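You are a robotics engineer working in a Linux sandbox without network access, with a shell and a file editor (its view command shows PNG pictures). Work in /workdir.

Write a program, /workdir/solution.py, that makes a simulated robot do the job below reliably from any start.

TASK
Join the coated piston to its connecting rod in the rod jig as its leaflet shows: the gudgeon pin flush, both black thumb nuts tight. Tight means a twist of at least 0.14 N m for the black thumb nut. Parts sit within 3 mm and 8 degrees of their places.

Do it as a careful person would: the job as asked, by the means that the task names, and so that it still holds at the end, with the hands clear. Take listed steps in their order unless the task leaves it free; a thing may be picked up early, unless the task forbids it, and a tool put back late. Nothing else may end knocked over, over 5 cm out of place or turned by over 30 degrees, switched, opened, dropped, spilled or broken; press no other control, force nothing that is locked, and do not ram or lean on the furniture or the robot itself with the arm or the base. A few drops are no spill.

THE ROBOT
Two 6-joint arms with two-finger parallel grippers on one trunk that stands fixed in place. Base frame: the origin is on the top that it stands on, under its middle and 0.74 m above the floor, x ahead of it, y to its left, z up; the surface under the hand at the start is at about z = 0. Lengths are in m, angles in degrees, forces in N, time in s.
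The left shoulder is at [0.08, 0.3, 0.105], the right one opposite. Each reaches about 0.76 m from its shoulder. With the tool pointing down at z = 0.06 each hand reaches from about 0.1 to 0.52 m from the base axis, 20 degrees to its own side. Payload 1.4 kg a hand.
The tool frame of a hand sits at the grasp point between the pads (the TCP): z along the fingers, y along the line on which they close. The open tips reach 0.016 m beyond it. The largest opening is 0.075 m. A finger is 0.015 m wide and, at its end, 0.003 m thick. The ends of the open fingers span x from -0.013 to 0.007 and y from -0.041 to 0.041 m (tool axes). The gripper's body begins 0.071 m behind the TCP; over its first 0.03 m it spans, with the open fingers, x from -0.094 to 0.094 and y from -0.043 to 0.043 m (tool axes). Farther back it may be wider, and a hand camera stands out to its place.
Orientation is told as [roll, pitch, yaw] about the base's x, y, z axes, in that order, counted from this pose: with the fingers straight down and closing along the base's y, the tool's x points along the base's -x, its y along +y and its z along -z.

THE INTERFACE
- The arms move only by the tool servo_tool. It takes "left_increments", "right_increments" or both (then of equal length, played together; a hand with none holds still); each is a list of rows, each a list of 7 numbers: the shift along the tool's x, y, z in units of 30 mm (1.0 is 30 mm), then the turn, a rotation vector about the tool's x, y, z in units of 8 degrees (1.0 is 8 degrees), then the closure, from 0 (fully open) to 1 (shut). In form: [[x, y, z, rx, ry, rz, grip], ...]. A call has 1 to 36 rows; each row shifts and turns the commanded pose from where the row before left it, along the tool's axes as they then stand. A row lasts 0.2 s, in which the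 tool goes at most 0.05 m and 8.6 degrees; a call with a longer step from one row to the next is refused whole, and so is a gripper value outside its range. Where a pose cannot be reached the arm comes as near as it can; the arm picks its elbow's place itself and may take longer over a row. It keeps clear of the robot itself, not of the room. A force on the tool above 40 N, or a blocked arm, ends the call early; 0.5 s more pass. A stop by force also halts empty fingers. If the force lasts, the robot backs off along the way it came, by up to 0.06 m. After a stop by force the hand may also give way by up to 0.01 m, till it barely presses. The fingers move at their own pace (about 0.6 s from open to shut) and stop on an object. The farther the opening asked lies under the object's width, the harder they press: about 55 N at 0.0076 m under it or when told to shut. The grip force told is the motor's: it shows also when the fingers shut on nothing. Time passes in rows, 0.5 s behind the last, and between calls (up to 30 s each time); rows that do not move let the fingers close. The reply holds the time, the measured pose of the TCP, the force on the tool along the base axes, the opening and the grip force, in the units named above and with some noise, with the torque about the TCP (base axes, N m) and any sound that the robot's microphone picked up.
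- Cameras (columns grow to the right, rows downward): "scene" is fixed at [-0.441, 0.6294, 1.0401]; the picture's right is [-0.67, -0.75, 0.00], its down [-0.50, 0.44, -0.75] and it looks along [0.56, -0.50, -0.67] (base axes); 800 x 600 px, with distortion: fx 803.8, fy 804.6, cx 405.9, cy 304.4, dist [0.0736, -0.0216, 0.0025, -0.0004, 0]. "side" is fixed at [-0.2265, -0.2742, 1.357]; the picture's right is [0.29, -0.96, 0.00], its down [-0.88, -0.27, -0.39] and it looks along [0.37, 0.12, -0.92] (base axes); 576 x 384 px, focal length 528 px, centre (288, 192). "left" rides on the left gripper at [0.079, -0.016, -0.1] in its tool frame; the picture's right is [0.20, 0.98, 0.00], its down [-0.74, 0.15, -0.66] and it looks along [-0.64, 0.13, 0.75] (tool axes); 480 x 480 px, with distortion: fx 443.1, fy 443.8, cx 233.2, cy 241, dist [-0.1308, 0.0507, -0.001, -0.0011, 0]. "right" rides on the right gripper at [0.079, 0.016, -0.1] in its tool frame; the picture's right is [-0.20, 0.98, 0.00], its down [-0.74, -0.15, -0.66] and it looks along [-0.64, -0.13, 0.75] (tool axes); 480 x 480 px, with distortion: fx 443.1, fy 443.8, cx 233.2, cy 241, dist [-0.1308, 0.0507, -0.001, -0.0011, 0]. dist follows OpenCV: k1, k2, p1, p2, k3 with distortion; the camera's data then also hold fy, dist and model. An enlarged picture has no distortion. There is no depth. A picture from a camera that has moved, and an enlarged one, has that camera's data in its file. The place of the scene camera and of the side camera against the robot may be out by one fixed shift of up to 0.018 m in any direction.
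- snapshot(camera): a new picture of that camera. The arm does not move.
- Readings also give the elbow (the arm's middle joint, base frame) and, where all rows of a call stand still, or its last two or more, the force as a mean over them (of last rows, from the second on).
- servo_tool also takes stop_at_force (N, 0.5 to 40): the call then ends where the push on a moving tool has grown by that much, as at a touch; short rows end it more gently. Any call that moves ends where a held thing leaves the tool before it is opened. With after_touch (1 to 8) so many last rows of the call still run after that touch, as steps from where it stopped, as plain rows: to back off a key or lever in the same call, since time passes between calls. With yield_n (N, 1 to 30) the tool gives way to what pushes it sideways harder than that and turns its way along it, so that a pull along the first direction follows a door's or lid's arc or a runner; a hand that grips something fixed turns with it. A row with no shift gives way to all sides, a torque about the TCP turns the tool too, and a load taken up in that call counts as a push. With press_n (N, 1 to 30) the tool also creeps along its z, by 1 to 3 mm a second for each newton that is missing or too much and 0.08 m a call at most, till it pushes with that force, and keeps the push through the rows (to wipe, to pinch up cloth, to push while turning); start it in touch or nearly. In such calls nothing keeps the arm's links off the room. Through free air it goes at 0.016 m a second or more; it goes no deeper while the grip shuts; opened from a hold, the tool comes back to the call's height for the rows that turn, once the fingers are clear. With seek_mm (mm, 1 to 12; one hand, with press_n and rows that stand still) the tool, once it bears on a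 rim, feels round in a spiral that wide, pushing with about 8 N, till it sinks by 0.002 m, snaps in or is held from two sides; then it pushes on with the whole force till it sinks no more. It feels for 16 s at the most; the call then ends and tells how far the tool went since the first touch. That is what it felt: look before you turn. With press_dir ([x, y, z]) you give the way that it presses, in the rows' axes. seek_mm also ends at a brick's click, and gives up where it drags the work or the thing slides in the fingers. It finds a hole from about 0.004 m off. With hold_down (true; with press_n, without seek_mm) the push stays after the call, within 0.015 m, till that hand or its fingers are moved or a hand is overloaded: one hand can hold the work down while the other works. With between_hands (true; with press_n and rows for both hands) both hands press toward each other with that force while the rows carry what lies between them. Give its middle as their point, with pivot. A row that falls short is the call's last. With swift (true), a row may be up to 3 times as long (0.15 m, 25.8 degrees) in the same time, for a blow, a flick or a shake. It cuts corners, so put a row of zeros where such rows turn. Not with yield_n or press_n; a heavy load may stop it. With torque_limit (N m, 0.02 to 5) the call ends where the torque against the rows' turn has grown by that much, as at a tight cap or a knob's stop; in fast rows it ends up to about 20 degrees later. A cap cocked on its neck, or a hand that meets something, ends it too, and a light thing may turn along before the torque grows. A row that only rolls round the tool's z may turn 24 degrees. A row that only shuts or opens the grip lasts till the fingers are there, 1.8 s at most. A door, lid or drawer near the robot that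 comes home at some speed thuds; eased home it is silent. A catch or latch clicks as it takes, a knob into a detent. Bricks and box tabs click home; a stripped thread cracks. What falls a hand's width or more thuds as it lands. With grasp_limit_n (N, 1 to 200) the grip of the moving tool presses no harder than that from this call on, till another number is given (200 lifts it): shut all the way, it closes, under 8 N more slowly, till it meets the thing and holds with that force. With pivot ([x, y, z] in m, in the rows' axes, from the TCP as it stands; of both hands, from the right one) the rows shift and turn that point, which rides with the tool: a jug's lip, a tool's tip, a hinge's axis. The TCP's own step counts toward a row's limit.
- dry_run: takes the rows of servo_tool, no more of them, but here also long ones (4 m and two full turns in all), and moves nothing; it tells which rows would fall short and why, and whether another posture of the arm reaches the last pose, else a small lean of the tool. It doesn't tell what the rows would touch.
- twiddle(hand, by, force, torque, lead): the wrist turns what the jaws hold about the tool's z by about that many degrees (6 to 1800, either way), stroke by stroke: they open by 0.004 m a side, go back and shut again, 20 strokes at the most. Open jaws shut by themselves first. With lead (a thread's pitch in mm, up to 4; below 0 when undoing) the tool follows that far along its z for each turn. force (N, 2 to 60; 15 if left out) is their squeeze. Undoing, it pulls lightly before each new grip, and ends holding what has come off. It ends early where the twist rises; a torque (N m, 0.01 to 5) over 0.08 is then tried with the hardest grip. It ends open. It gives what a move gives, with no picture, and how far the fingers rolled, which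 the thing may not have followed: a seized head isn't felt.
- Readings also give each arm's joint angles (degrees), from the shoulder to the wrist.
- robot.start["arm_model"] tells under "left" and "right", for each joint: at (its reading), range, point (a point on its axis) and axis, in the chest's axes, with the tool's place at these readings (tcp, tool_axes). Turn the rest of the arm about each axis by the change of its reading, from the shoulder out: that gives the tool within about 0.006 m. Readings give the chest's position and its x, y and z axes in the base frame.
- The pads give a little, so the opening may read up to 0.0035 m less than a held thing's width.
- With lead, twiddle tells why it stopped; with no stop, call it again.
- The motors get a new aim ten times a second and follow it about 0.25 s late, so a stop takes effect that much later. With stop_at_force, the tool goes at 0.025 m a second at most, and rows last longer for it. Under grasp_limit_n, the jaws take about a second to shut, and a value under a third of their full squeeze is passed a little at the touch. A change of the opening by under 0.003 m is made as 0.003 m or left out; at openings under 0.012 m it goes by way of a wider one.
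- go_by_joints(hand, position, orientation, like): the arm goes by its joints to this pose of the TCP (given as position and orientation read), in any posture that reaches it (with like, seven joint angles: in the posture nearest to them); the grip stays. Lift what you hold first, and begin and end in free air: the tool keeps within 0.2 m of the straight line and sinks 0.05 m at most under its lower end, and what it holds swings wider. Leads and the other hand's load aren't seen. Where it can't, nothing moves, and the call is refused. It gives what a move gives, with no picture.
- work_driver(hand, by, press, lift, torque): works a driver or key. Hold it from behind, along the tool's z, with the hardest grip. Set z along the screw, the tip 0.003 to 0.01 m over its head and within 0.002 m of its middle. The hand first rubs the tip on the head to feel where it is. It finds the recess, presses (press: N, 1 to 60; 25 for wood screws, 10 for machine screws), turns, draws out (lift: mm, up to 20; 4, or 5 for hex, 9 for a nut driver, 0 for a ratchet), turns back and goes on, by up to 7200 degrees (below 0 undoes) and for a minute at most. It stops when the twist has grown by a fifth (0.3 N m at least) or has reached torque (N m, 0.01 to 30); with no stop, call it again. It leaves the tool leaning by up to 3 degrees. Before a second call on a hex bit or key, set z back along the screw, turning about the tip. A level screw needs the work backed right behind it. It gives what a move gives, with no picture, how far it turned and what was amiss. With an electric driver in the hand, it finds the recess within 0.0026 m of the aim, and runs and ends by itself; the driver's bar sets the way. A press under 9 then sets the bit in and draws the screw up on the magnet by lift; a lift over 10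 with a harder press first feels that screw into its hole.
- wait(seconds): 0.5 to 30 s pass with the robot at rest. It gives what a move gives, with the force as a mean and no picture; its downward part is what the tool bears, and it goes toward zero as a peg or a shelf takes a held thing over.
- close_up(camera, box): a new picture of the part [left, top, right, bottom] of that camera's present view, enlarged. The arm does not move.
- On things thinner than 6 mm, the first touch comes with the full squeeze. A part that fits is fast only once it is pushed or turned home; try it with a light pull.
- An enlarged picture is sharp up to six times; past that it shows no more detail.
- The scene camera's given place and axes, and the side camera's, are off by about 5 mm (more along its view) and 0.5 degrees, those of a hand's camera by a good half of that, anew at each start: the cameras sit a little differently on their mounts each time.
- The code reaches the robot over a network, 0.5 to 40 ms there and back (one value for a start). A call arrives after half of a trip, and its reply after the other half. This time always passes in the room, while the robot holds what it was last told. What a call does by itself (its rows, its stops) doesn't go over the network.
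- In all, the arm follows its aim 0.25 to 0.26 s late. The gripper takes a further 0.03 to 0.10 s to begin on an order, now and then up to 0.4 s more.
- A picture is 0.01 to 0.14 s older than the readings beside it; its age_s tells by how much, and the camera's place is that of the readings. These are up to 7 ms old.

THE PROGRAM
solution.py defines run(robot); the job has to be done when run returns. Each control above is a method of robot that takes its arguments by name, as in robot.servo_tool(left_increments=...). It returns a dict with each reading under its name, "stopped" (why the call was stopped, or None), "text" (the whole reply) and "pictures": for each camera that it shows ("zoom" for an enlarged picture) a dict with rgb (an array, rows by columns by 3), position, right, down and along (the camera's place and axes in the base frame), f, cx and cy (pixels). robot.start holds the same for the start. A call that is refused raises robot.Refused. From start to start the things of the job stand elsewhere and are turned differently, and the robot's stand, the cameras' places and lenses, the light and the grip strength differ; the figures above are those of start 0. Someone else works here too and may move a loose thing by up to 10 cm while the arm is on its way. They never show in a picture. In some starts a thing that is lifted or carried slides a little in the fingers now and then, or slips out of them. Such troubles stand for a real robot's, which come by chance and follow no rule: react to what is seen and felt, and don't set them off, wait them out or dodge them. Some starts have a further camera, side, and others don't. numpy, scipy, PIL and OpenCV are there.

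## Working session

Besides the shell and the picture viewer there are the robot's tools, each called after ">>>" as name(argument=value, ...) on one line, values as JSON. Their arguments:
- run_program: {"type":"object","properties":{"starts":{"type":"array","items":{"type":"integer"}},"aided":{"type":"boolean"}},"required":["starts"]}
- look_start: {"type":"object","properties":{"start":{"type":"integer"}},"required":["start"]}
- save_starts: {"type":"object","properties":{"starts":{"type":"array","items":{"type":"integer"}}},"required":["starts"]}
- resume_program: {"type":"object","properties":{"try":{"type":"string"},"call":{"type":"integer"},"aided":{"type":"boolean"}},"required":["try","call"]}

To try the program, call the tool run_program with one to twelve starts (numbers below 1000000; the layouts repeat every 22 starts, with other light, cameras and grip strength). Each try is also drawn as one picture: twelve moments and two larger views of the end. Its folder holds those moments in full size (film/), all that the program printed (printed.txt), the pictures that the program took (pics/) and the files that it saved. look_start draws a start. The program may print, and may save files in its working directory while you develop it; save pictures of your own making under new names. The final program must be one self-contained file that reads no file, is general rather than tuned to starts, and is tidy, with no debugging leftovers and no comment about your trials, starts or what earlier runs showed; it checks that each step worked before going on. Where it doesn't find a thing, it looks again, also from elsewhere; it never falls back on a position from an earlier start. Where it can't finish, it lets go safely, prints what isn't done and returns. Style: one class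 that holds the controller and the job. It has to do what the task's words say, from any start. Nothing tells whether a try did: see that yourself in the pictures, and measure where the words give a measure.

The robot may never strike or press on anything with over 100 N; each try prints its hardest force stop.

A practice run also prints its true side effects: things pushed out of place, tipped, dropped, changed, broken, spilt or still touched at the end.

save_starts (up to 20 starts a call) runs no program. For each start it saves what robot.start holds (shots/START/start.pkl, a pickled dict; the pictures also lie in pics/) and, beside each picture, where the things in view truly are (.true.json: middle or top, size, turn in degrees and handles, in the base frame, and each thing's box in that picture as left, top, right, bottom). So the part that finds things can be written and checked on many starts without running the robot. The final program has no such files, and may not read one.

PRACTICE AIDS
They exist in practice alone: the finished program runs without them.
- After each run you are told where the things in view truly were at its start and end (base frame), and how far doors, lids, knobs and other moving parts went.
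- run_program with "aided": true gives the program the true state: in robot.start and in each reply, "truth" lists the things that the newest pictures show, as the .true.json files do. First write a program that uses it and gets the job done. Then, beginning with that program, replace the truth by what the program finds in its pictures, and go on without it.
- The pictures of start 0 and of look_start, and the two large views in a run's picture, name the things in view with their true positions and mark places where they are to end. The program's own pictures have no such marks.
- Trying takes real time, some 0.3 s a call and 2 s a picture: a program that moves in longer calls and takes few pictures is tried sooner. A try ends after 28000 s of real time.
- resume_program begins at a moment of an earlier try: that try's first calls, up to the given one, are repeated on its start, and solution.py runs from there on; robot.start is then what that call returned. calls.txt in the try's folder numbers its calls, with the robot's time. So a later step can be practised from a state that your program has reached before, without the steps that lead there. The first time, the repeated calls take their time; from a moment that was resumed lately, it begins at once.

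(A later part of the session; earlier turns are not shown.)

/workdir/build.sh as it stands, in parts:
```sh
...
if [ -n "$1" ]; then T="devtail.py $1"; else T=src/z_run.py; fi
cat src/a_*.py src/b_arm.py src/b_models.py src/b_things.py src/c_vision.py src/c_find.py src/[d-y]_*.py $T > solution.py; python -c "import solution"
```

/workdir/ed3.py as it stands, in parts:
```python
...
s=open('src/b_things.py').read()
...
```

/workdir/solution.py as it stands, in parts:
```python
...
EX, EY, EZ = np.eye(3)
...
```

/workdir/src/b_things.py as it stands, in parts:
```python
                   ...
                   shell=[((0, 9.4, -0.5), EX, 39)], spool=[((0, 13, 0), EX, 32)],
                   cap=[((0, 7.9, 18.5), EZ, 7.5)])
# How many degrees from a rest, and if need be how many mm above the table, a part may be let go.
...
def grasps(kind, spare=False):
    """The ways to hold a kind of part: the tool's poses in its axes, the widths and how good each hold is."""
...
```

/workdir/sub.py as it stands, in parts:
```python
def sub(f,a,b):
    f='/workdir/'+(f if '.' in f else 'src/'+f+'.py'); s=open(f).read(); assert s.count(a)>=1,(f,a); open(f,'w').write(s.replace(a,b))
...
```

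```bash
cd /workdir && python - <<'E'
from sub import *
sub('src/b_things.py',"cap=[((0, 7.9, 18.5), EZ, 7.5)])","cap=[((0, 7.9, 18.0), EZ, 6.3)])")
E
./build.sh dev8.py; python - <<'E'
from solution import *
g=grasps('cap',True); s=np.abs(g.tools[:,2,1])>.9
print(len(g.tools), s.sum(), (g.widths[s]*1e3).round(1)[:30], g.merits[s][:30])
E
K="cap" timeout 500 python t98.py 29:7; cat devtail.py | head -150
```

```text
2150 74 [8.6 8.6 8.6 8.6 8.6 8.6 8.6 8.6 8.6 8.6 8.6 8.6 8.6 8.6 8.6 8.6 8.6 8.6 8.6 8.6 8.6 8.6 8.6 8.6 8.6 8.6 8.6 8.6 8.6 8.6] [-1.81  0.37 -1.81 -1.6   0.4   2.05  2.38 -1.6   0.4   2.05 -1.6   0.4   2.05 -1.6   0.4   2.05 -1.6  -1.81  0.4   0.37  2.21 -1.6  -1.81  0.37 -1.6  -1.81  0.37  2.21 -1.6
 -1.81]
29:7 cap up -1.0 ~r20[0,0] ~r17[0,64]^ ~l13[5,64] r18[15,15] 62s
29:7 cap up 0.0 ~l14[15,64] r19[20,20] 7s
import pickle,time,os,sys,traceback,io,glob,json
np.set_printoptions(precision=2,suppress=True,linewidth=180)
ALLMESH=[MAST,PALM,FINGERS[-1],FINGERS[1],*LINKS,*CAMERA_BODY.values(),JIG,*SHAPES.values(),POSTS,BASE_PLATE,LEAFLET,TRAY,FURNITURE,LEAFLET_ZONE,WORK_AREA,LEAFLET_ROOM]
MESHID={id(m):i for i,m in enumerate(ALLMESH)}
class PK(pickle.Pickler):
    def persistent_id(s,o): return MESHID.get(id(o))
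class UK(pickle.Unpickler):
    def persistent_load(s,i): return ALLMESH[i]
class Proxy:
    def __init__(s,r,n=0): s.r=r; s.n=n; s.start=r.start; s.Refused=r.Refused; s.log=[]
    def __getattr__(s,k):
        f=getattr(s.r,k)
        def g(*a,**kw):
            s.n+=1; return f(*a,**kw)
        return g
LOG=None
def log(*a):
    global LOG
    if LOG is None: LOG=open('log.txt','w',buffering=1)
    print(*a,file=LOG)
def fmt(t): return '['+' '.join('%5.2f'%x for x in t[:3]*1e3)+' |'+' '.join('%5.2f'%x for x in t[3:]/DEG)+']'
class Dev(PistonJob):
    npic=0; step=None; gate=None; pulses=[]; keep=True
    def picture(s,camera,around=None,size=None):
        s.flush(); v=super().picture(camera,around,size); Dev.npic+=1; v.n=Dev.npic; s.last=v; v.drawn=[]; return v
    def flush(s):
        v=getattr(s,'last',None)
        if v is None or not Dev.keep: return
        d=dict(png=cv2.imencode('.jpg',v.rgb,[1,97])[1],**{k:getattr(v,k) for k in('focal','centre','size','pose','camera','screens','drawn','n')},things=s.things() if s.jig.pose is not None else [])
        os.makedirs('v',exist_ok=True); PK(open('v/%03d.pkl'%v.n,'wb')).dump(d); s.last=None
    def sight(s,view,thing,*a):
        before=inverse(view.pose)@thing.pose; LAST.clear(); r=super().sight(view,thing,*a)
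        if r is not None:
            f=max(LAST,key=lambda f:f.score); view.drawn.append((thing.kind,r,f.score,thing.shape,inverse(view.pose)@thing.pose if r else inverse(view.pose)@f.move@thing.pose))
            s.marks=getattr(s,'marks','')+' %s%s %.0f/%d %.1f'%('' if r else '!',thing.kind[:3]+'*'*(len(LAST)>1),f.score*100,f.count,np.linalg.norm(f.twist*FINE_WEIGHTS)*1e3)
        return r
    def look_at(s,camera,part,others=()):
        s.marks=''; r=super().look_at(camera,part,others); t=''
        if s.step is not None and np.linalg.norm(part.pose[:3,3]-s.seat(s.step)[:3,3])<.12 and (part.pose[2,3]>.011):
            g=s.gate or s.step.gates[-1]; S=s.seat(s.step,0,g.mate); R=S[:3,:3]@s.step.place[:3,:3].T
            t=-gap_at(carry(part.pose,g.point),part.pose,S); t=fmt(np.r_[R.T@(carry(part.pose,g.point)-carry(S,g.point)),R.T@t[3:]])
        log('  #%d %s'%(Dev.npic,camera[0]),t,s.marks); return r
    def take_bearings(s,hand):
        m=getattr(s,'marks',''); s.marks=''; r=super().take_bearings(hand); log('  bearings #%d'%Dev.npic,hand[0],r,s.marks,'AFTER'+m if '!' in m else ''); s.marks=''; return r
    def settle(s,hand,goal,point,tol,*o,**k):
        n=s.robot.n; a=gap_at(point,s.tool(hand),goal); r=super().settle(hand,goal,point,tol,*o,**k)
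        log('  settle',r,s.robot.n-n,'%.1f ->'%(np.linalg.norm(a*FINE_WEIGHTS)*1e3),fmt(gap_at(point,s.tool(hand),goal)),'F',s.readings[hand+'_force']); return r
    def play(s,hand,aims,**o):
        arm=s.arms[hand]; b=arm.read; c=arm.command; br=arm.breaks.copy(); r=super().play(hand,aims,**o)
        if not r and 'torque_limit' not in o: log('  STOPPED',hand,s.readings['stopped'],[k for k in s.readings if 'reach' in k])
        Dev.pulses.append((hand,b,c,np.array(aims[-4:]),len(aims),arm.read,br,s.readings[hand+'_joint angles'],arm.load and arm.load.kind,s.readings[hand+'_force'],s.readings[hand+'_moment'])); return r
    def set_grip(s,hand,o,**k):
        super().set_grip(hand,o,**k); log('  grip',hand,'%.1f -> %.1f'%(o*1e3,s.arms[hand].opening*1e3),s.readings[hand+'_grasp_force'])
    def pick(s,p):
        s.step=getattr(p.stops[1],'step',None); s.gate=s.step and s.step.gates[0]
        log('PICK',p.part.kind,s.step.name if s.step else 'RELAY',p.hand,'%.1f'%p.rating,'at',p.part.pose[:3,3]*1e3,'tilts',[int(angle_between((st.pose@g)[:3,2],-EZ)) for st,g in zip(p.stops,p.tools)],'tcp',p.tools[1][:3,3]*1e3,'z',p.tools[1][:3,2],'x',p.tools[1][:3,0],'way',s.step and s.step.way,'cpu %.0f'%time.process_time()); return super().pick(p)
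    def post_watcher(s,hand,tools,part,pose,gate):
        s.gate=gate; r=super().post_watcher(hand,tools,part,pose,gate); o=OTHER[hand]
        e=s.jig.pose[:3,:3].T@((s.tool(o)@s.arms[o].mount)[:3,3]-carry(pose,gate.point))
        log(' watcher',r,'az %.0f el %.0f d %.0f'%(np.degrees(np.arctan2(e[1],e[0])),np.degrees(np.arctan2(e[2],np.hypot(*e[:2]))),np.linalg.norm(e)*1e3)); return r
    def thread(s,hand,step,gate,free): log(' thread',gate.mate,gate.contact*1e3); r=super().thread(hand,step,gate,free); log(' through'); return r
    def shift(s,hand,goal,length=4*MM,free=True,push=0):
        r=super().shift(hand,goal,length,free,push)
        if np.any(push): log('  SHOVE',push/DEG,'left',fmt(gap_at(goal[:3,3],s.tool(hand),goal)),'F',s.readings[hand+'_force'])
        return r
    def push(s,hand,part,step,stance):
        log(' PUSH',hand,'gap %.1f'%(s.gap(part,step,PUSH_GATE)*1e3),'z',(s.seat(step)@stance)[:3,2]); s.stance=(hand,step,stance); return super().push(hand,part,step,stance)
    def tap(s,*a): log(' TAP'); super().tap(*a); s.stance=None; log(' pushed')
    def gauge(s,hand,part,step):
        s.marks=''; r=super().gauge(hand,part,step); e=carry(inverse(s.seat(step)),s.last.pose[:3,3]); st=getattr(s,'stance',None)
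        log('  gauge #%d'%Dev.npic,hand[0],r,'ang %.0f'%angle_between(np.abs(e),EY),'y %.2f'%(s.gap(part,step,PUSH_GATE)*step.way[1]*1e3),'level %.2f'%(s.level(*st)*1e3) if st else '',s.marks); return r
    def state(s):
        t=''
        for n,p in s.placed.items():
            if n!='jig': L=inverse(s.jig.pose)@p.pose; t+='\n     %-12s'%n+fmt(np.r_[L[:3,3]-p.place[:3,3],rotation_vector(L@inverse(p.place))])
        return t
    def move_aside(s,parts,plan):
        log('ASIDE for',plan.part.kind); r=super().move_aside(parts,plan); log('aside',r); return r
    def open_up(s,part,holds,stops):
        t=time.process_time(); r=super().open_up(part,holds,stops); log(' open_up',part.kind,r and '%s %.1f'%(r.hand,r.rating),'room %.1f'%(stops[0].room*1e3),'%.0fs'%(time.process_time()-t)); return r
    def regroup(s,ways): 
        log('REGROUP',ways[0].name)
        try: super().regroup(ways)
        except Exception: log('TROUBLE in regroup',traceback.format_exc()[-400:]); raise
        log('regrouped; missing',[p.kind for p in s.missing()])
    def attempt(s,ways):
        try: super().attempt(ways)
        except Trouble as e: log('TROUBLE',e); raise
        except Exception: log('TROUBLE',traceback.format_exc()); raise
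    def plan_stroke(s,part,step):
        h,t=super().plan_stroke(part,step); s.step=step; s.gate=step.gates[0]; log('STROKE PLAN',h,len(t)*6,'tilt %.0f'%angle_between(t[0,:3,2],-EZ),'q',backward(s.arms[h].base,s.seat(step)@t[[0,len(t)//2,-1]]).ravel()/DEG); return h,t
    def turn_nut(s,hand,tools):
        r=super().turn_nut(hand,tools); log('TURN',r); return r
    def glide(s,hand,path,free=True,push=0,**o):
        r=super().glide(hand,path,free,push,**o)
        if o: R=s.readings; log('  stroke',r,R['stopped'],'q',R[hand+'_joint angles'],'lag',(path[-1]-s.joints(hand))/DEG,'F',R[hand+'_force'],'M',R[hand+'_moment'],'w',R[hand+'_grip_width'],[l for l in R['text'].split('\n') if 'sound' in l.lower() or 'heard' in l.lower()])
        return r
    def identify(s,camera,part,*a):
        FITS.clear(); r=super().identify(camera,part,*a); b=FITS[0]
        log('  ident',part.kind,r,a[0].score,'#%d'%Dev.npic,'score %.2f shown %.2f colour %.2f around %.2f'%(b.score,b.shown,b.colour,b.around),b.pose[:3,3]*1e3); return r
    def save(s,name):
        s.flush(); d={k:v for k,v in vars(s).items() if k not in('robot','readings','last','mishaps')}
        PK(open('ck_%s.pkl'%name.replace(' ','_'),'wb')).dump(dict(job=d,n=s.robot.n,npic=Dev.npic)); log('CHECKPOINT',name,'call',s.robot.n,'t',s.readings['time_s'],'cpu %.0f'%time.process_time())
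    @classmethod
    def load(c,robot,path):
        d=UK(open(path,'rb')).load(); s=c.__new__(c); vars(s).update(d['job']); s.robot=Proxy(robot,d['n']); Dev.npic=d['npic']
        for a in s.arms.values():
            if not hasattr(a,'sag'): a.sag=np.zeros(6); a.sides=np.zeros(6); a.breaks=np.array([BREAKS,BREAKS])
        s.patch(); s.note(robot.start); return s
    def patch(s):
        s.step=s.gate=None
        for a in s.arms.values(): a.failures=[]
        if not hasattr(s.jig,'biases'):
            for t in [s.jig,*s.parts]: t.place=None; t.biases={h: Record(slot=s.allot([1]*6),value=np.zeros(6),sight=EZ,count=1) for h in HANDS}
            for n,p in s.placed.items():
                if n!='jig': p.place=[x[0].place for x in STEPS if x[0].name==n][0]; s.jostle(p,0)
        for n,p in s.placed.items(): p.place=np.eye(4) if n=='jig' else [x[0].place for x in STEPS if x[0].name==n][0]
LAST=[]; _locate=locate
def locate(*a):
    r=_locate(*a); LAST.append(r); return r
FITS=[]; _part_fit=part_fit
def part_fit(*a):
    r=_part_fit(*a); FITS.append(r); return r
def guarded(f):
    def run(robot):
        box=[]
        try: f(robot,box)
        except Exception: log(traceback.format_exc()); print(traceback.format_exc()[-600:])
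        if box: box[0].flush()
        pickle.dump(Dev.pulses,open('pulses.pkl','wb')); print('cpu %.0f'%time.process_time())
    return run
```

```bash
cd /workdir && cat dev8.py; cp -r src src_ctx13a
```

```text
class Dev8(Dev):
    def survey(s):
        super().survey(); log('missing',[p.kind for p in s.missing()],list(s.room),s.room['leaflet'][0] is LEAFLET_ROOM); s.save('survey')
    def do(s,ways):
        ok=super().do(ways); log('STEP',ways[0].name,ok,'t',s.readings['time_s'],s.state()); s.save(ways[0].name); return ok
    def go_over(s,ways): s.step=ways[0]; s.gate=None; log('GOOVER'); return super().go_over(ways)
@guarded
def run(robot,box):
    j=Dev8(Proxy(robot)); box.append(j); j.run()
```

>>> run_program(starts=[23,24,25,27,28,30,32,34,35,36,38,41])

```text
start 23: the program ran to its end; ended at 2345 s after 1542 calls; force stops 0; side effects: none; picture: runs/032_start23/film.png
truly, at the start (base frame, m): 
truly, at the end (base frame, m): crown guard middle [0.295, -0.06, 0.016], turned -123.0 degrees; coated piston middle [0.295, -0.06, 0.034], turned 0.0 degrees; connecting rod middle [0.296, -0.06, 0.086], turned 180.0 degrees; gudgeon pin middle [0.295, -0.06, 0.04], turned 180.0 degrees; bearing shell middle [0.296, -0.061, 0.103], turned 0.0 degrees; shell keeper middle [0.296, -0.061, 0.112], turned 180.0 degrees; bearing shell middle [0.295, -0.061, 0.123], turned 180.0 degrees; rod cap middle [0.296, -0.061, 0.125], turned 180.0 degrees; black thumb nut middle [0.324, -0.06, 0.139], turned -150.0 degrees; black thumb nut middle [0.268, -0.06, 0.14], turned 129.0 degrees; wide bright piston middle [0.277, 0.335, 0.023], turned 10.0 degrees; steel piston pin middle [0.272, -0.53, 0.167], turned 0.0 degrees; steel piston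 pin middle [0.346, -0.53, 0.167], turned 0.0 degrees; narrow bright piston middle [0.195, 0.335, 0.02], turned -20.0 degrees; narrow bright piston middle [0.277, 0.43, 0.02], turned -130.0 degrees; ribbed parts rest middle [0.215, -0.26, 0.005], turned -90.0 degrees
At the piston: the piston is not where it was.
At the gudgeon pin: the pin is not in the hand.
The piston is on its rod: the pin is flush and both nuts are tight.
cpu 408

start 24: the program ran to its end; ended at 5061 s after 4308 calls; force stops 0; side effects: none; picture: runs/032_start24/film.png
truly, at the start (base frame, m): 
truly, at the end (base frame, m): crown guard middle [0.345, -0.21, 0.016], turned -110.0 degrees; coated piston middle [0.345, -0.21, 0.034], turned 180.0 degrees; connecting rod middle [0.345, -0.21, 0.086], turned -180.0 degrees; gudgeon pin middle [0.345, -0.21, 0.04], turned 0.0 degrees; bearing shell middle [0.346, -0.209, 0.103], turned 0.0 degrees; shell keeper middle [0.346, -0.21, 0.112], turned -180.0 degrees; bearing shell middle [0.346, -0.21, 0.123], turned 180.0 degrees; rod cap middle [0.346, -0.21, 0.125], turned 180.0 degrees; black thumb nut middle [0.318, -0.21, 0.14], turned -35.0 degrees; black thumb nut middle [0.374, -0.21, 0.139], turned 11.0 degrees; wide bright piston middle [0.245, 0.28, 0.023], turned -65.0 degrees; narrow bright piston middle [0.327, 0.28, 0.02], turned -130.0 degrees; wide bright piston middle [0.327, 0.185, 0.023], turned 10.0 degrees; narrow bright piston middle [0.245, 0.185, 0.02], turned -20.0 degrees; ribbed parts rest middle [0.265, -0.41, 0.005], turned -90.0 degrees; marking pallet middle [0.345, 0.46, 0.045], turned -90.0 degrees
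At the piston: the piston is not where it was.
At the piston: the piston is not in the hand.
At the piston: the piston is not in the hand.
At the piston: the piston did not go in.
At the piston: the piston has slid in the fingers.
At the rod: the hand was held up on its way to the rod.
The piston is on its rod: the pin is flush and both nuts are tight.
cpu 558

start 25: the program ran to its end; ended at 2494 s after 1686 calls; force stops 0; side effects: none; picture: runs/032_start25/film.png
truly, at the start (base frame, m): 
truly, at the end (base frame, m): crown guard middle [0.345, -0.11, 0.016], turned 165.0 degrees; coated piston middle [0.345, -0.11, 0.034], turned 179.0 degrees; connecting rod middle [0.345, -0.11, 0.086], turned 1.0 degrees; gudgeon pin middle [0.345, -0.11, 0.04], turned 0.0 degrees; bearing shell middle [0.346, -0.11, 0.103], turned -179.0 degrees; shell keeper middle [0.346, -0.11, 0.112], turned 1.0 degrees; bearing shell middle [0.346, -0.11, 0.123], turned -179.0 degrees; rod cap middle [0.346, -0.11, 0.125], turned 1.0 degrees; black thumb nut middle [0.318, -0.11, 0.14], turned -178.0 degrees; black thumb nut middle [0.374, -0.11, 0.139], turned 166.0 degrees; wide bright piston middle [0.327, 0.285, 0.023], turned 10.0 degrees; wide bright piston middle [0.245, 0.38, 0.023], turned -65.0 degrees; narrow bright piston middle [0.327, 0.38, 0.02], turned -130.0 degrees; ribbed parts rest middle [0.265, -0.31, 0.005], turned -90.0 degrees; steel piston pin middle [0.322, -0.58, 0.167], turned 0.0 degrees; steel piston pin middle [0.396, -0.58, 0.167], turned 0.0 degrees
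At the piston: the piston is not where it was.
At the rod: the rod is not in the hand.
The piston is on its rod: the pin is flush and both nuts are tight.
cpu 395

start 27: the program ran to its end; ended at 2151 s after 1364 calls; force stops 0; side effects: none; picture: runs/032_start27/film.png
truly, at the start (base frame, m): 
truly, at the end (base frame, m): crown guard middle [0.345, -0.21, 0.016], turned 168.0 degrees; coated piston middle [0.345, -0.21, 0.034], turned 0.0 degrees; connecting rod middle [0.345, -0.21, 0.086], turned -179.0 degrees; gudgeon pin middle [0.345, -0.21, 0.04], turned 0.0 degrees; bearing shell middle [0.346, -0.21, 0.103], turned -179.0 degrees; shell keeper middle [0.346, -0.21, 0.112], turned 1.0 degrees; bearing shell middle [0.346, -0.21, 0.123], turned 1.0 degrees; rod cap middle [0.345, -0.21, 0.125], turned -179.0 degrees; black thumb nut middle [0.374, -0.21, 0.139], turned -120.0 degrees; black thumb nut middle [0.318, -0.21, 0.14], turned -140.0 degrees; narrow bright piston middle [0.327, 0.28, 0.02], turned -130.0 degrees; wide bright piston middle [0.245, 0.28, 0.023], turned -65.0 degrees; wide bright piston middle [0.327, 0.185, 0.023], turned 10.0 degrees; narrow bright piston middle [0.245, 0.185, 0.02], turned -20.0 degrees; ribbed parts rest middle [0.265, -0.41, 0.005], turned -90.0 degrees; marking pallet middle [0.345, 0.46, 0.045], turned -90.0 degrees
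At the gudgeon pin: the pin is not where it was.
The piston is on its rod: the pin is flush and both nuts are tight.
cpu 387

start 28: the program ran to its end; ended at 2260 s after 1561 calls; force stops 0; side effects: none; picture: runs/032_start28/film.png
truly, at the start (base frame, m): 
truly, at the end (base frame, m): crown guard middle [0.295, -0.06, 0.016], turned -179.0 degrees; coated piston middle [0.295, -0.06, 0.034], turned 0.0 degrees; connecting rod middle [0.295, -0.06, 0.086], turned 179.0 degrees; gudgeon pin middle [0.295, -0.061, 0.04], turned 179.0 degrees; bearing shell middle [0.294, -0.06, 0.103], turned -1.0 degrees; shell keeper middle [0.294, -0.061, 0.112], turned 179.0 degrees; bearing shell middle [0.294, -0.06, 0.123], turned 179.0 degrees; rod cap middle [0.294, -0.06, 0.125], turned 179.0 degrees; black thumb nut middle [0.266, -0.06, 0.139], turned -12.0 degrees; black thumb nut middle [0.322, -0.06, 0.14], turned 64.0 degrees; wide bright piston middle [0.277, 0.335, 0.023], turned 10.0 degrees; steel piston pin middle [0.272, -0.53, 0.167], turned 0.0 degrees; steel piston pin middle [0.346, -0.53, 0.167], turned 0.0 degrees; narrow bright piston middle [0.195, 0.335, 0.02], turned -20.0 degrees; ribbed parts rest middle [0.215, -0.26, 0.005], turned -90.0 degrees; narrow bright piston middle [0.277, 0.43, 0.02], turned -130.0 degrees
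The piston is on its rod: the pin is flush and both nuts are tight.
cpu 380

start 30: the program ran to its end; ended at 2583 s after 1758 calls; force stops 0; side effects: none; picture: runs/032_start30/film.png
truly, at the start (base frame, m): 
truly, at the end (base frame, m): crown guard middle [0.295, -0.06, 0.016], turned -175.0 degrees; coated piston middle [0.296, -0.06, 0.034], turned 179.0 degrees; connecting rod middle [0.296, -0.06, 0.086], turned -179.0 degrees; gudgeon pin middle [0.295, -0.06, 0.04], turned -1.0 degrees; bearing shell middle [0.296, -0.06, 0.103], turned 1.0 degrees; shell keeper middle [0.296, -0.06, 0.112], turned -179.0 degrees; bearing shell middle [0.295, -0.06, 0.123], turned -180.0 degrees; rod cap middle [0.295, -0.06, 0.125], turned -180.0 degrees; black thumb nut middle [0.324, -0.06, 0.14], turned -24.0 degrees; black thumb nut middle [0.268, -0.06, 0.14], turned -167.0 degrees; wide bright piston middle [0.277, 0.335, 0.023], turned 10.0 degrees; steel piston pin middle [0.346, -0.53, 0.167], turned 0.0 degrees; steel piston pin middle [0.272, -0.53, 0.167], turned 0.0 degrees; narrow bright piston middle [0.195, 0.335, 0.02], turned -20.0 degrees; grey pin tray middle [0.29, -0.55, 0.143], turned 0.0 degrees; narrow bright piston middle [0.277, 0.43, 0.02], turned -130.0 degrees
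At the gudgeon pin: the gudgeon pin did not go home.
The piston is on its rod: the pin is flush and both nuts are tight.
cpu 462

start 32: the program ran to its end; ended at 2802 s after 1899 calls; force stops 0; side effects: none; picture: runs/032_start32/film.png
truly, at the start (base frame, m): 
truly, at the end (base frame, m): crown guard middle [0.295, -0.06, 0.015], turned -165.0 degrees; coated piston middle [0.295, -0.06, 0.033], turned 0.0 degrees; connecting rod middle [0.295, -0.06, 0.086], turned -180.0 degrees; gudgeon pin middle [0.295, -0.061, 0.04], turned 179.0 degrees; bearing shell middle [0.296, -0.061, 0.103], turned 0.0 degrees; shell keeper middle [0.296, -0.061, 0.112], turned 1.0 degrees; bearing shell middle [0.295, -0.06, 0.123], turned -179.0 degrees; rod cap middle [0.296, -0.061, 0.125], turned 1.0 degrees; black thumb nut middle [0.268, -0.06, 0.14], turned 21.0 degrees; black thumb nut middle [0.324, -0.06, 0.139], turned 154.0 degrees; wide bright piston middle [0.277, 0.335, 0.023], turned 10.0 degrees; steel piston pin middle [0.346, -0.53, 0.167], turned 0.0 degrees; steel piston pin middle [0.272, -0.53, 0.167], turned 0.0 degrees; narrow bright piston middle [0.195, 0.335, 0.02], turned -20.0 degrees; narrow bright piston middle [0.277, 0.43, 0.02], turned -130.0 degrees; grey pin tray middle [0.29, -0.55, 0.143], turned 0.0 degrees
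At the gudgeon pin: the gudgeon pin has jammed.
At the journal: the spool was lost from sight.
At the journal: the spool was held up on its way down.
At the cap: the cap is not in the hand.
The piston is on its rod: the pin is flush and both nuts are tight.
cpu 463

start 34: the program ran to its end; ended at 2475 s after 1579 calls; force stops 0; side effects: none; picture: runs/032_start34/film.png
truly, at the start (base frame, m): 
truly, at the end (base frame, m): crown guard middle [0.295, -0.16, 0.016], turned -22.0 degrees; coated piston middle [0.295, -0.16, 0.034], turned 180.0 degrees; connecting rod middle [0.295, -0.16, 0.086], turned -180.0 degrees; gudgeon pin middle [0.295, -0.16, 0.04], turned 180.0 degrees; bearing shell middle [0.296, -0.16, 0.103], turned 0.0 degrees; shell keeper middle [0.296, -0.16, 0.112], turned -180.0 degrees; bearing shell middle [0.296, -0.16, 0.123], turned 180.0 degrees; rod cap middle [0.296, -0.16, 0.125], turned 180.0 degrees; black thumb nut middle [0.324, -0.16, 0.139], turned -20.0 degrees; black thumb nut middle [0.268, -0.16, 0.14], turned 149.0 degrees; wide bright piston middle [0.277, 0.235, 0.023], turned 10.0 degrees; narrow bright piston middle [0.277, 0.33, 0.02], turned -130.0 degrees; wide bright piston middle [0.195, 0.33, 0.023], turned -65.0 degrees; narrow bright piston middle [0.195, 0.235, 0.02], turned -20.0 degrees; mask plate middle [0.407, 0.272, 0.013], turned -90.0 degrees; ribbed parts rest middle [0.215, -0.36, 0.005], turned -90.0 degrees
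At the cup: the hand was held up on its way to the cup.
At the cup: the hand was held up on its way to the cup.
At the gudgeon pin: the pin is not in the hand.
At the lower shell: the shell is not where it was.
The piston is on its rod: the pin is flush and both nuts are tight.
cpu 430

start 35: the program ran to its end; ended at 2319 s after 1558 calls; force stops 0; side effects: none; picture: runs/032_start35/film.png
truly, at the start (base frame, m): 
truly, at the end (base frame, m): crown guard middle [0.295, -0.06, 0.016], turned 86.0 degrees; coated piston middle [0.295, -0.06, 0.034], turned -1.0 degrees; connecting rod middle [0.295, -0.06, 0.086], turned -180.0 degrees; gudgeon pin middle [0.295, -0.06, 0.04], turned -180.0 degrees; bearing shell middle [0.294, -0.061, 0.103], turned 0.0 degrees; shell keeper middle [0.294, -0.06, 0.113], turned -180.0 degrees; bearing shell middle [0.294, -0.061, 0.123], turned 180.0 degrees; rod cap middle [0.294, -0.06, 0.125], turned -1.0 degrees; black thumb nut middle [0.322, -0.06, 0.14], turned -162.0 degrees; black thumb nut middle [0.266, -0.06, 0.139], turned -3.0 degrees; wide bright piston middle [0.277, 0.335, 0.023], turned 10.0 degrees; steel piston pin middle [0.272, -0.53, 0.167], turned 0.0 degrees; steel piston pin middle [0.346, -0.53, 0.167], turned 0.0 degrees; narrow bright piston middle [0.195, 0.335, 0.02], turned -20.0 degrees; ribbed parts rest middle [0.215, -0.26, 0.005], turned -90.0 degrees; grey pin tray middle [0.29, -0.55, 0.143], turned 0.0 degrees
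At the gudgeon pin: the hand was held up on its way to the pin.
The piston is on its rod: the pin is flush and both nuts are tight.
cpu 390

start 36: the program ran to its end; ended at 2651 s after 1816 calls; force stops 0; side effects: none; picture: runs/032_start36/film.png
truly, at the start (base frame, m): 
truly, at the end (base frame, m): crown guard middle [0.345, -0.11, 0.016], turned -21.0 degrees; coated piston middle [0.345, -0.11, 0.034], turned -1.0 degrees; connecting rod middle [0.345, -0.11, 0.086], turned -179.0 degrees; gudgeon pin middle [0.345, -0.11, 0.04], turned -1.0 degrees; bearing shell middle [0.345, -0.111, 0.103], turned -179.0 degrees; shell keeper middle [0.345, -0.111, 0.112], turned -179.0 degrees; bearing shell middle [0.345, -0.111, 0.123], turned -179.0 degrees; rod cap middle [0.345, -0.11, 0.125], turned 1.0 degrees; black thumb nut middle [0.373, -0.11, 0.14], turned -66.0 degrees; black thumb nut middle [0.317, -0.11, 0.14], turned -83.0 degrees; wide bright piston middle [0.327, 0.285, 0.023], turned 10.0 degrees; narrow bright piston middle [0.245, 0.285, 0.02], turned -20.0 degrees; narrow bright piston middle [0.327, 0.38, 0.02], turned -130.0 degrees; wide bright piston middle [0.245, 0.38, 0.023], turned -65.0 degrees; ribbed parts rest middle [0.265, -0.31, 0.005], turned -90.0 degrees; mask plate middle [0.457, 0.322, 0.013], turned -90.0 degrees
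At the gudgeon pin: the pin did not stay where it was put.
At the near nut: the nut is not where it was.
The piston is on its rod: the pin is flush and both nuts are tight.
cpu 507

start 38: the program ran to its end; ended at 2471 s after 1703 calls; force stops 0; side effects: none; picture: runs/032_start38/film.png
truly, at the start (base frame, m): 
truly, at the end (base frame, m): crown guard middle [0.345, -0.21, 0.016], turned -102.0 degrees; coated piston middle [0.345, -0.21, 0.034], turned -1.0 degrees; connecting rod middle [0.346, -0.21, 0.086], turned 180.0 degrees; gudgeon pin middle [0.345, -0.21, 0.04], turned -1.0 degrees; bearing shell middle [0.346, -0.21, 0.103], turned 0.0 degrees; shell keeper middle [0.346, -0.211, 0.112], turned 0.0 degrees; bearing shell middle [0.346, -0.21, 0.123], turned 180.0 degrees; rod cap middle [0.346, -0.21, 0.125], turned -180.0 degrees; black thumb nut middle [0.318, -0.21, 0.14], turned 101.0 degrees; black thumb nut middle [0.374, -0.21, 0.139], turned 48.0 degrees; wide bright piston middle [0.245, 0.28, 0.023], turned -65.0 degrees; narrow bright piston middle [0.327, 0.28, 0.02], turned -130.0 degrees; wide bright piston middle [0.327, 0.185, 0.023], turned 10.0 degrees; narrow bright piston middle [0.245, 0.185, 0.02], turned -20.0 degrees; ribbed parts rest middle [0.26, -0.42, 0.005], turned -93.0 degrees; marking pallet middle [0.345, 0.46, 0.045], turned -90.0 degrees
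The piston is on its rod: the pin is flush and both nuts are tight.
cpu 378

start 41: the program ran to its end; ended at 2380 s after 1616 calls; force stops 0; side effects: none; picture: runs/032_start41/film.png
truly, at the start (base frame, m): 
truly, at the end (base frame, m): crown guard middle [0.296, -0.11, 0.016], turned -154.0 degrees; coated piston middle [0.295, -0.11, 0.034], turned 180.0 degrees; connecting rod middle [0.295, -0.11, 0.086], turned 179.0 degrees; gudgeon pin middle [0.295, -0.111, 0.04], turned 179.0 degrees; bearing shell middle [0.296, -0.111, 0.103], turned -1.0 degrees; shell keeper middle [0.296, -0.111, 0.112], turned -1.0 degrees; bearing shell middle [0.295, -0.111, 0.123], turned 179.0 degrees; rod cap middle [0.295, -0.111, 0.125], turned 179.0 degrees; black thumb nut middle [0.324, -0.11, 0.139], turned 168.0 degrees; black thumb nut middle [0.268, -0.11, 0.14], turned -20.0 degrees; wide bright piston middle [0.277, 0.285, 0.023], turned 10.0 degrees; narrow bright piston middle [0.277, 0.38, 0.02], turned -130.0 degrees; narrow bright piston middle [0.195, 0.285, 0.02], turned -20.0 degrees; mask plate middle [0.407, 0.322, 0.013], turned -90.0 degrees; ribbed parts rest middle [0.215, -0.31, 0.005], turned -90.0 degrees; steel piston pin middle [0.346, -0.58, 0.167], turned 0.0 degrees
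The piston is on its rod: the pin is flush and both nuts are tight.
cpu 392
```

```bash
cd /workdir; cat ctx.sh; cat t93.py; timeout 300 python t93.py 32 | head -60
```

```text
#!/bin/bash
# ctx.sh RUN START PATTERN NTH BEFORE AFTER
f=runs/$(printf %03d $1)_start$2/log.txt
n=$(grep -n -E "$3" $f | sed -n "${4}p" | cut -d: -f1)
sed -n "$((n-$5)),$((n+$6))p" $f | grep -v "^     " | sed -E "s/ (${DROP:-cup|xxx}) [0-9]+\/[0-9]+ [0-9.]+//g" | cut -c1-${W:-170}
from off import *
run=int(sys.argv[1])
for d in sorted(glob.glob('runs/%03d_start*'%run)):
    P=pickle.load(open(d+'/pulses.pkl','rb')); st=int(d.split('start')[1]); J=ck(run,st,'survey').jig.pose; ev=[]
    for i,p in enumerate(P):
        F,M=np.array(p[9]),np.array(p[10])
        if np.linalg.norm(M)>.6 or np.linalg.norm(F)>13:
            T=forward(ARM_BASE[p[0]],p[5]); pos=carry(inverse(J),T[:3,3])*1e3
            if ev and i-ev[-1][1]<6 and ev[-1][2]==p[0]:
                ev[-1][1]=i; ev[-1][7]+=1
                if np.linalg.norm(M)+np.linalg.norm(F)/20>np.linalg.norm(ev[-1][6])+np.linalg.norm(ev[-1][5])/20: ev[-1][4:7]=pos,F,M
            else: ev.append([i,i,p[0],p[8],pos,F,M,1])
    print('start',st,len(P))
    for e in ev: print('  ',e[0],e[1],'n',e[7],e[2],e[3],'pos',e[4].round(),'F',e[5].round(),'M',e[6].round(1))
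start 23 859
start 24 3174
   14 14 n 1 right None pos [-97.  39. 160.] F [-7. -2. -1.] M [ 1.  -0.1 -0.4]
start 25 969
start 27 694
start 28 863
start 30 955
   380 380 n 1 right pin pos [ -5. -47.  52.] F [ 2. -8. -0.] M [ 0.9 -0.1  0.3]
   413 413 n 1 right pin pos [ -5. -46.  52.] F [ 2. -4. -1.] M [0.6 0.1 0.1]
   421 421 n 1 right pin pos [ -5. -48.  53.] F [ 1. -3. -2.] M [0.6 0.1 0.1]
start 32 1083
start 34 883
start 35 864
start 36 1073
start 38 978
start 41 890
   284 286 n 2 left rod pos [ -1.  10. 160.] F [ 4.  3. -3.] M [ 0.1 -0.  -0.7]
```

```bash
cd /workdir && grep -n "PICK\|TROUBLE\|REGROUP\|regrouped\|STOPPED\|ident\|^STEP\| grip .*-> " runs/032_start24/log.txt | cut -c1-190 | awk -F: '$1>60' | head -90
```

```text
64:STEP cup True t 299.0 
68:PICK piston piston right 20.5 at [247.42 -41.5    0.15] tilts [19, 20] tcp [-3.85  1.27 45.44] z [ 0.32 -0.11 -0.94] x [-0.89  0.29 -0.34] way [0. 0. 1.] cpu 59
69:  grip right 61.5 -> 60.7 0.1
71:TROUBLE the piston is not where it was
72:REGROUP piston
73:  ident piston True 0.5 #66 score 0.53 shown 1.00 colour 0.98 around 0.00 [292.93 -74.79  -2.43]
74:regrouped; missing []
76:PICK piston piston right 20.2 at [293.29 -75.32   0.69] tilts [18, 20] tcp [-3.85 -1.27 45.44] z [ 0.32  0.11 -0.94] x [-0.89 -0.29 -0.34] way [0. 0. 1.] cpu 70
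77:  grip right 61.5 -> 60.7 0.1
84:  grip right 0.0 -> 51.1 45.7
85:  STOPPED right stopped in row 8 (right hand): the held thing left the tool; the commanded pose is now the measured one []
86:TROUBLE the piston is not in the hand
87:REGROUP piston
88:  grip right 57.5 -> 57.7 0.1
89:  ident piston True 0.5 #71 score 0.55 shown 1.00 colour 0.99 around 0.00 [293.88 -73.78  -0.93]
90:regrouped; missing []
92:PICK piston piston right 19.1 at [293.5  -73.99   0.06] tilts [19, 20] tcp [-3.85 -1.27 45.44] z [ 0.32  0.11 -0.94] x [-0.89 -0.29 -0.34] way [0. 0. 1.] cpu 82
93:  grip right 61.5 -> 61.8 0.0
100:  grip right 0.0 -> 51.1 45.8
101:  STOPPED right stopped in row 10 (right hand): the held thing left the tool; the commanded pose is now the measured one []
102:TROUBLE the piston is not in the hand
103:REGROUP piston
104:  grip right 57.5 -> 57.3 0.1
105:  ident piston True 0.5 #76 score 0.56 shown 1.00 colour 0.99 around 0.00 [284.24 -78.58  -1.45]
106:regrouped; missing []
108:PICK piston piston right 18.6 at [283.96 -79.5    0.13] tilts [5, 5] tcp [-2.78 -0.92 46.36] z [ 0.08  0.03 -1.  ] x [-0.95 -0.31 -0.09] way [0. 0. 1.] cpu 95
109:  grip right 61.5 -> 61.4 0.0
116:  grip right 0.0 -> 51.1 45.6
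436:TROUBLE the piston did not go in
437:REGROUP piston
440:  grip right 57.5 -> 57.0 0.0
442:  ident piston True 0.5 #299 score 0.55 shown 0.97 colour 0.99 around 0.00 [285.46 -79.5   -1.98]
443:regrouped; missing []
445:PICK piston piston right 17.1 at [284.31 -79.64   0.14] tilts [0, 0] tcp [-2.37 -0.78 46.6 ] z [ 0.  0. -1.] x [-0.95 -0.31  0.  ] way [0. 0. 1.] cpu 172
446:  grip right 61.5 -> 61.1 0.1
453:  grip right 0.0 -> 51.1 45.7
689:TROUBLE the piston has slid in the fingers
690:REGROUP piston
693:  grip right 57.5 -> 57.0 0.0
695:  ident piston True 0.5 #466 score 0.57 shown 1.00 colour 1.00 around 0.04 [290.58 -86.24  -3.12]
696:regrouped; missing []
698:PICK piston piston right 17.6 at [290.21 -85.88   1.74] tilts [1, 5] tcp [-2.78  0.92 46.36] z [ 0.08 -0.03 -1.  ] x [-0.95  0.31 -0.09] way [0. 0. 1.] cpu 237
699:  grip right 61.5 -> 61.1 0.1
706:  grip right 0.0 -> 51.1 45.9
739:  grip right 57.5 -> 58.1 0.0
744:STEP piston True t 3102.1 
750:PICK rod RELAY right 16.9 at [387.02 -18.02   7.77] tilts [5, 5] tcp [ 0.   12.15 28.94] z [ 0.   -1.    0.09] x [ 0.   -0.09 -1.  ] way None cpu 260
751:  grip right 32.4 -> 34.0 0.0
758:TROUBLE the hand was held up on its way to the rod
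759:REGROUP rod
760:  ident rod True 0.5 #502 score 0.59 shown 1.00 colour 0.92 around 0.00 [385.46 -16.8    8.24]
761:regrouped; missing []
764:PICK rod RELAY right 16.5 at [385.66 -16.69   7.81] tilts [20, 20] tcp [ 0.   11.46 86.83] z [ 0.   -0.94  0.34] x [ 0.   -0.34 -0.94] way None cpu 269
765:  grip right 71.0 -> 71.0 0.0
772:  grip right 0.0 -> 60.3 45.2
776:  grip right 67.0 -> 67.3 0.1
778:PICK rod rod left 17.2 at [260.37 -46.99   8.74] tilts [0, 90] tcp [ 0.  10.7 88.5] z [ 0. -1.  0.] x [ 0. -0. -1.] way [0. 0. 1.] cpu 271
779:  grip left 71.0 -> 71.0 0.1
786:  grip left 0.0 -> 60.3 45.5
873:  grip left 67.0 -> 67.3 0.0
878:STEP rod True t 3467.4 
884:PICK pin gudgeon pin right 17.8 at [ 275.27 -220.13   16.58] tilts [7, 30] tcp [-5.33 18.93  9.23] z [ 0.5  -0.09 -0.86] x [-0.04 -1.    0.08] way [0. 1. 0.] cpu 327
885:  grip right 26.0 -> 27.4 0.1
892:  grip right 0.0 -> 15.2 38.7
943:  grip right 22.0 -> 22.2 0.1
953:  grip left 13.0 -> 13.3 0.0
1002:STEP gudgeon pin True t 3716.5 
1009:PICK shell lower shell right 17.3 at [ 438.97 -511.59   19.74] tilts [18, 18] tcp [-17.21   0.    -2.3 ] z [ 0.34 -0.   -0.94] x [-0.94  0.   -0.34] way [0. 0. 1.] cpu 381
1010:  grip right 30.8 -> 31.1 0.0
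1017:  grip right 0.0 -> 20.7 9.3
1046:  grip right 26.8 -> 26.6 0.0
1051:STEP lower shell True t 3792.4 
1059:PICK spool journal right 21.6 at [ 232.06 -118.07   16.06] tilts [1, 13] tcp [-3.71  0.    4.18] z [ 0.26  0.   -0.97] x [-0.97  0.   -0.26] way [0. 0. 1.] cpu 392
1060:  grip right 40.5 -> 40.7 0.1
1067:  grip right 0.0 -> 30.0 16.8
1105:  grip right 36.5 -> 37.0 0.1
1110:STEP journal True t 3883.9 
1119:PICK shell upper shell right 11.3 at [ 344.36 -341.33    0.28] tilts [5, 3] tcp [  1.06   0.   -30.15] z [-0.09  0.    1.  ] x [1.   0.   0.09] way [0. 0. 1.] cpu 405
1120:  grip right 30.8 -> 32.6 0.1
1127:  grip right 0.0 -> 20.4 16.5
1154:  grip right 26.8 -> 26.3 0.1
1159:STEP upper shell True t 3962.8 
1169:PICK cap cap right 19.4 at [ 416.27 -367.99    0.02] tilts [14, 13] tcp [25.23  0.   21.34] z [ 0.26  0.   -0.97] x [-0.97  0.   -0.26] way [0. 0. 1.] cpu 418
1170:  grip right 25.5 -> 26.3 0.0
1177:  grip right 0.0 -> 15.2 34.7
1246:  grip right 21.5 -> 21.5 0.1
1251:STEP cap True t 4113.8 
1262:PICK nut near nut right 18.0 at [ 484.51 -364.35    0.06] tilts [14, 12] tcp [-6.45  0.   22.62] z [ 0.26  0.   -0.97] x [-0.97  0.   -0.26] way [0. 0. 1.] cpu 441
1263:  grip right 30.0 -> 30.3 0.1
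1270:  grip right 0.0 -> 18.9 15.2
```

```bash
cd /workdir && sed -n '116,165p' runs/032_start24/log.txt | cut -c1-150; echo ...; sed -n '425,440p' runs/032_start24/log.txt | cut -c1-150
```

```text
  grip right 0.0 -> 51.1 45.6
  #80 r   jig 62/341 0.8 pis 59/1013 1.5
  #81 r [-1.23  0.13 99.54 | 0.16  0.01 -0.51]  jig 74/328 0.9 pis 60/992 0.3
  bearings #82 l True  jig 62/682 2.1 
 watcher True az 73 el 22 d 302
  #83 r [-1.21  0.18 99.69 | 0.18 -0.08 -0.42]  jig 70/336 0.2 cup 72/136 1.2 pis 59/1005 0.1
  #84 l [-1.84  0.08 100.59 | 0.15 -0.20 -0.47]  jig 60/354 0.7 pis 68/505 1.5
  #85 r [ 0.94  0.20 70.95 | 0.18 -0.36 -0.17]  jig 72/412 1.1 cup 74/106 0.3 pis 56/989 0.2
  #86 l [ 0.74  0.16 71.17 | 0.10 -0.35 -0.35]  jig 61/560 0.7 cup 47/50 3.4 pis 68/633 0.8
  #87 r [ 1.32 -0.01 41.99 | 0.13 -0.34 -0.12]  jig 68/611 0.8 cup 69/93 0.6 pis 56/699 0.0
  #88 l [ 1.50  0.05 41.68 | 0.07 -0.34 -0.03]  jig 62/813 0.3 cup 54/275 1.4 pis 69/640 0.9
  #89 r [ 0.64 -0.33 23.97 | 0.04 -0.14 -0.08]  jig 65/716 1.1 cup 65/85 0.7 pis 54/637 0.1
  #90 l [ 0.86 -0.31 23.86 | 0.10 -0.19 -0.06]  jig 60/986 0.5 cup 63/229 0.4 pis 71/652 0.3
  #91 r [-0.92 -0.66 19.00 |-0.11  0.16  0.03]  jig 66/703 0.4 cup 73/62 1.1 pis 55/551 0.2
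  #92 l [-0.95 -0.62 19.08 |-0.03  0.11  0.07]  jig 62/1000 0.3 cup 66/196 0.4 pis 73/648 0.1
  settle False 16 3.3 -> [ 1.02  1.99  0.50 | 0.59 -0.56 -0.04] F [0.6, -1.4, -1.5]
  #93 r [-0.98 -2.07 15.55 |-0.57  0.58  0.08]  jig 66/701 0.2 cup 67/39 0.4 pis 54/535 0.1
  #94 l [-0.97 -2.06 15.54 |-0.57  0.57  0.07]  jig 62/1004 0.1 cup 64/179 0.6 pis 74/649 0.2
  settle False 16 2.4 -> [ 0.82  2.07  0.60 | 0.67 -0.54 -0.10] F [-1.3, -1.5, -2.9]
  #95 r [-0.77 -2.12 15.50 |-0.61  0.50  0.09]  jig 67/701 0.2 cup 68/42 0.2 pis 55/533 0.0
  #96 l [-0.66 -2.10 15.44 |-0.57  0.50  0.07]  jig 58/1008 0.2 cup 62/178 0.1 pis 72/660 0.2
  settle False 16 2.3 -> [ 0.79  2.45  0.35 | 0.57 -0.54 -0.09] F [-1.5, -1.2, -1.8]
  #97 r [-0.75 -2.38 15.65 |-0.59  0.49  0.08]  jig 58/693 0.1 cup 60/39 1.2 pis 54/542 0.1
  #98 l [-0.84 -2.38 15.61 |-0.66  0.46  0.18]  jig 62/1005 0.1 cup 64/179 0.3 pis 73/664 0.3
  settle False 16 2.6 -> [ 0.81  2.08  0.26 | 0.67 -0.46 -0.16] F [0.1, -1.5, -2.1]
  #99 r [-0.80 -2.14 15.68 |-0.68  0.48  0.06]  jig 66/692 0.1 cup 66/56 1.0 pis 55/540 0.1
  #100 l [-0.85 -2.13 15.80 |-0.61  0.49  0.09]  jig 61/1004 0.1 cup 63/180 0.6 pis 73/647 0.4
  settle False 16 2.3 -> [ 0.77  2.08  0.06 | 0.50 -0.51 -0.11] F [-2.5, -0.2, -2.8]
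  #101 r [-0.90 -2.00 15.98 |-0.51  0.49  0.08]  jig 66/696 0.1 cup 69/50 0.3 pis 53/540 0.1
  #102 l [-0.82 -1.99 15.92 |-0.48  0.50  0.04]  jig 62/1006 0.1 cup 62/182 0.2 pis 73/652 0.1
  settle False 16 2.2 -> [ 0.86  1.82 -0.26 | 0.43 -0.54 -0.04] F [-0.7, -1.1, -1.6]
  #103 r [-0.86 -1.86 16.26 |-0.47  0.53 -0.00]  jig 66/702 0.0 cup 68/43 0.5 pis 54/541 0.1
  #104 l [-0.84 -1.87 16.18 |-0.52  0.52  0.05]  jig 62/1011 0.1 cup 65/182 0.5 pis 73/659 0.2
  settle False 16 2.1 -> [ 0.91  1.67 -0.31 | 0.46 -0.52 -0.01] F [1.9, 0.1, -0.9]
  #105 r [-0.82 -1.83 16.21 |-0.51  0.52  0.05]  jig 66/697 0.2 cup 67/43 0.1 pis 55/536 0.0
  #106 l [-0.88 -1.81 16.27 |-0.46  0.53  0.04]  jig 61/1014 0.1 cup 65/182 0.1 pis 74/661 0.1
  settle False 16 2.1 -> [ 1.06  1.79 -0.42 | 0.47 -0.56 -0.09] F [0.1, -1.4, -1.0]
  #107 r [-1.03 -1.76 16.43 |-0.44  0.55  0.05]  jig 66/693 0.0 cup 68/44 0.1 pis 55/541 0.0
  #108 l [-0.98 -1.75 16.40 |-0.41  0.55  0.03]  jig 61/996 0.2 cup 66/185 0.3 pis 73/659 0.1
  bearings #109 l True  jig 61/592 4.1 
 watcher True az 95 el 11 d 278
  #110 r [-0.92 -1.96 16.46 |-0.51  0.50  0.05]  jig 64/696 0.0 cup 69/45 0.3 pis 55/554 0.0
  #111 l [-1.10 -2.02 16.70 |-0.58  0.52  0.13]  jig 66/984 0.4 cup 55/181 0.7 pis 67/603 0.6
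 thread cup 11.5
  settle False 16 4.4 -> [ 1.30  1.50  0.04 | 0.33 -0.37 -0.03] F [2.8, -1.3, -1.5]
  #112 r [-1.43 -1.76 12.90 |-0.34  0.38  0.07]  jig 67/699 0.3 cup 67/55 0.4 pis 53/504 0.2
  #113 l [-1.33 -1.74 12.90 |-0.28  0.43  0.05]  jig 65/966 0.3 cup 54/177 0.2 pis 69/607 0.2
  settle False 16 2.2 -> [ 1.19  1.80  0.10 | 0.28 -0.41 -0.04] F [-0.5, -0.3, -1.2]
  #114 r [-1.17 -1.77 12.91 |-0.29  0.41  0.04]  jig 66/704 0.1 cup 72/47 0.7 pis 54/509 0.0
  #115 l [-0.69 -1.44 13.04 |-0.32  0.39  0.07]  jig 48/974 0.2 cup 49/176 0.4 pis* 69/606 0.6
...
  #288 r [ 2.57 -2.09 12.31 |-0.49 -0.56 -0.13]  jig 60/705 0.0 cup 72/77 0.1 pis 55/598 0.0
  #289 l [ 2.59 -2.08 12.25 |-0.50 -0.53 -0.12]  jig 65/947 0.0 cup 58/178 0.0 pis 70/592 0.1
  settle False 3 5.5 -> [-3.75  3.59  0.71 | 0.52  0.45  0.11] F [1.1, -2.6, -3.5]
  #290 r [ 2.52 -1.98 12.24 |-0.50 -0.53 -0.14]  jig 62/701 0.3 cup 72/79 1.6 pis 53/588 0.0
  #291 l [ 2.50 -1.97 12.30 |-0.47 -0.53 -0.12]  jig 65/947 0.0 cup 57/177 0.1 pis 69/595 0.1
  settle False 3 5.4 -> [-4.11  3.48  0.66 | 0.44  0.55  0.13] F [1.3, -2.5, -1.9]
  #292 r [ 2.61 -1.96 12.34 |-0.45 -0.56 -0.16]  jig 60/697 0.1 cup 72/58 0.4 pis 55/597 0.1
  #293 l [ 2.52 -1.97 12.36 |-0.46 -0.52 -0.02]  jig 65/947 0.0 cup 57/176 0.1 pis 69/601 0.2
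  settle False 1 6.2 -> [-5.05  3.57 -3.04 | 0.43  0.71  0.11] F [1.5, -1.1, -2.5]
  #294 r [ 2.77 -1.95 12.36 |-0.43 -0.37 -0.02]  jig 63/701 0.5 cup 70/55 0.4 pis 54/598 0.0
  #295 l [ 2.71 -1.98 12.39 |-0.52 -0.52  0.29]  jig 65/934 0.0 cup 59/176 0.3 pis* 70/607 0.5
TROUBLE the piston did not go in
REGROUP piston
  #296 r   jig 61/310 2.5 pis 58/1017 0.2
  settle False 8 3.3 -> [ 0.66 -0.29 -1.09 |-0.61  0.55  0.03] F [0.2, -0.5, -0.2]
  grip right 57.5 -> 57.0 0.0
```

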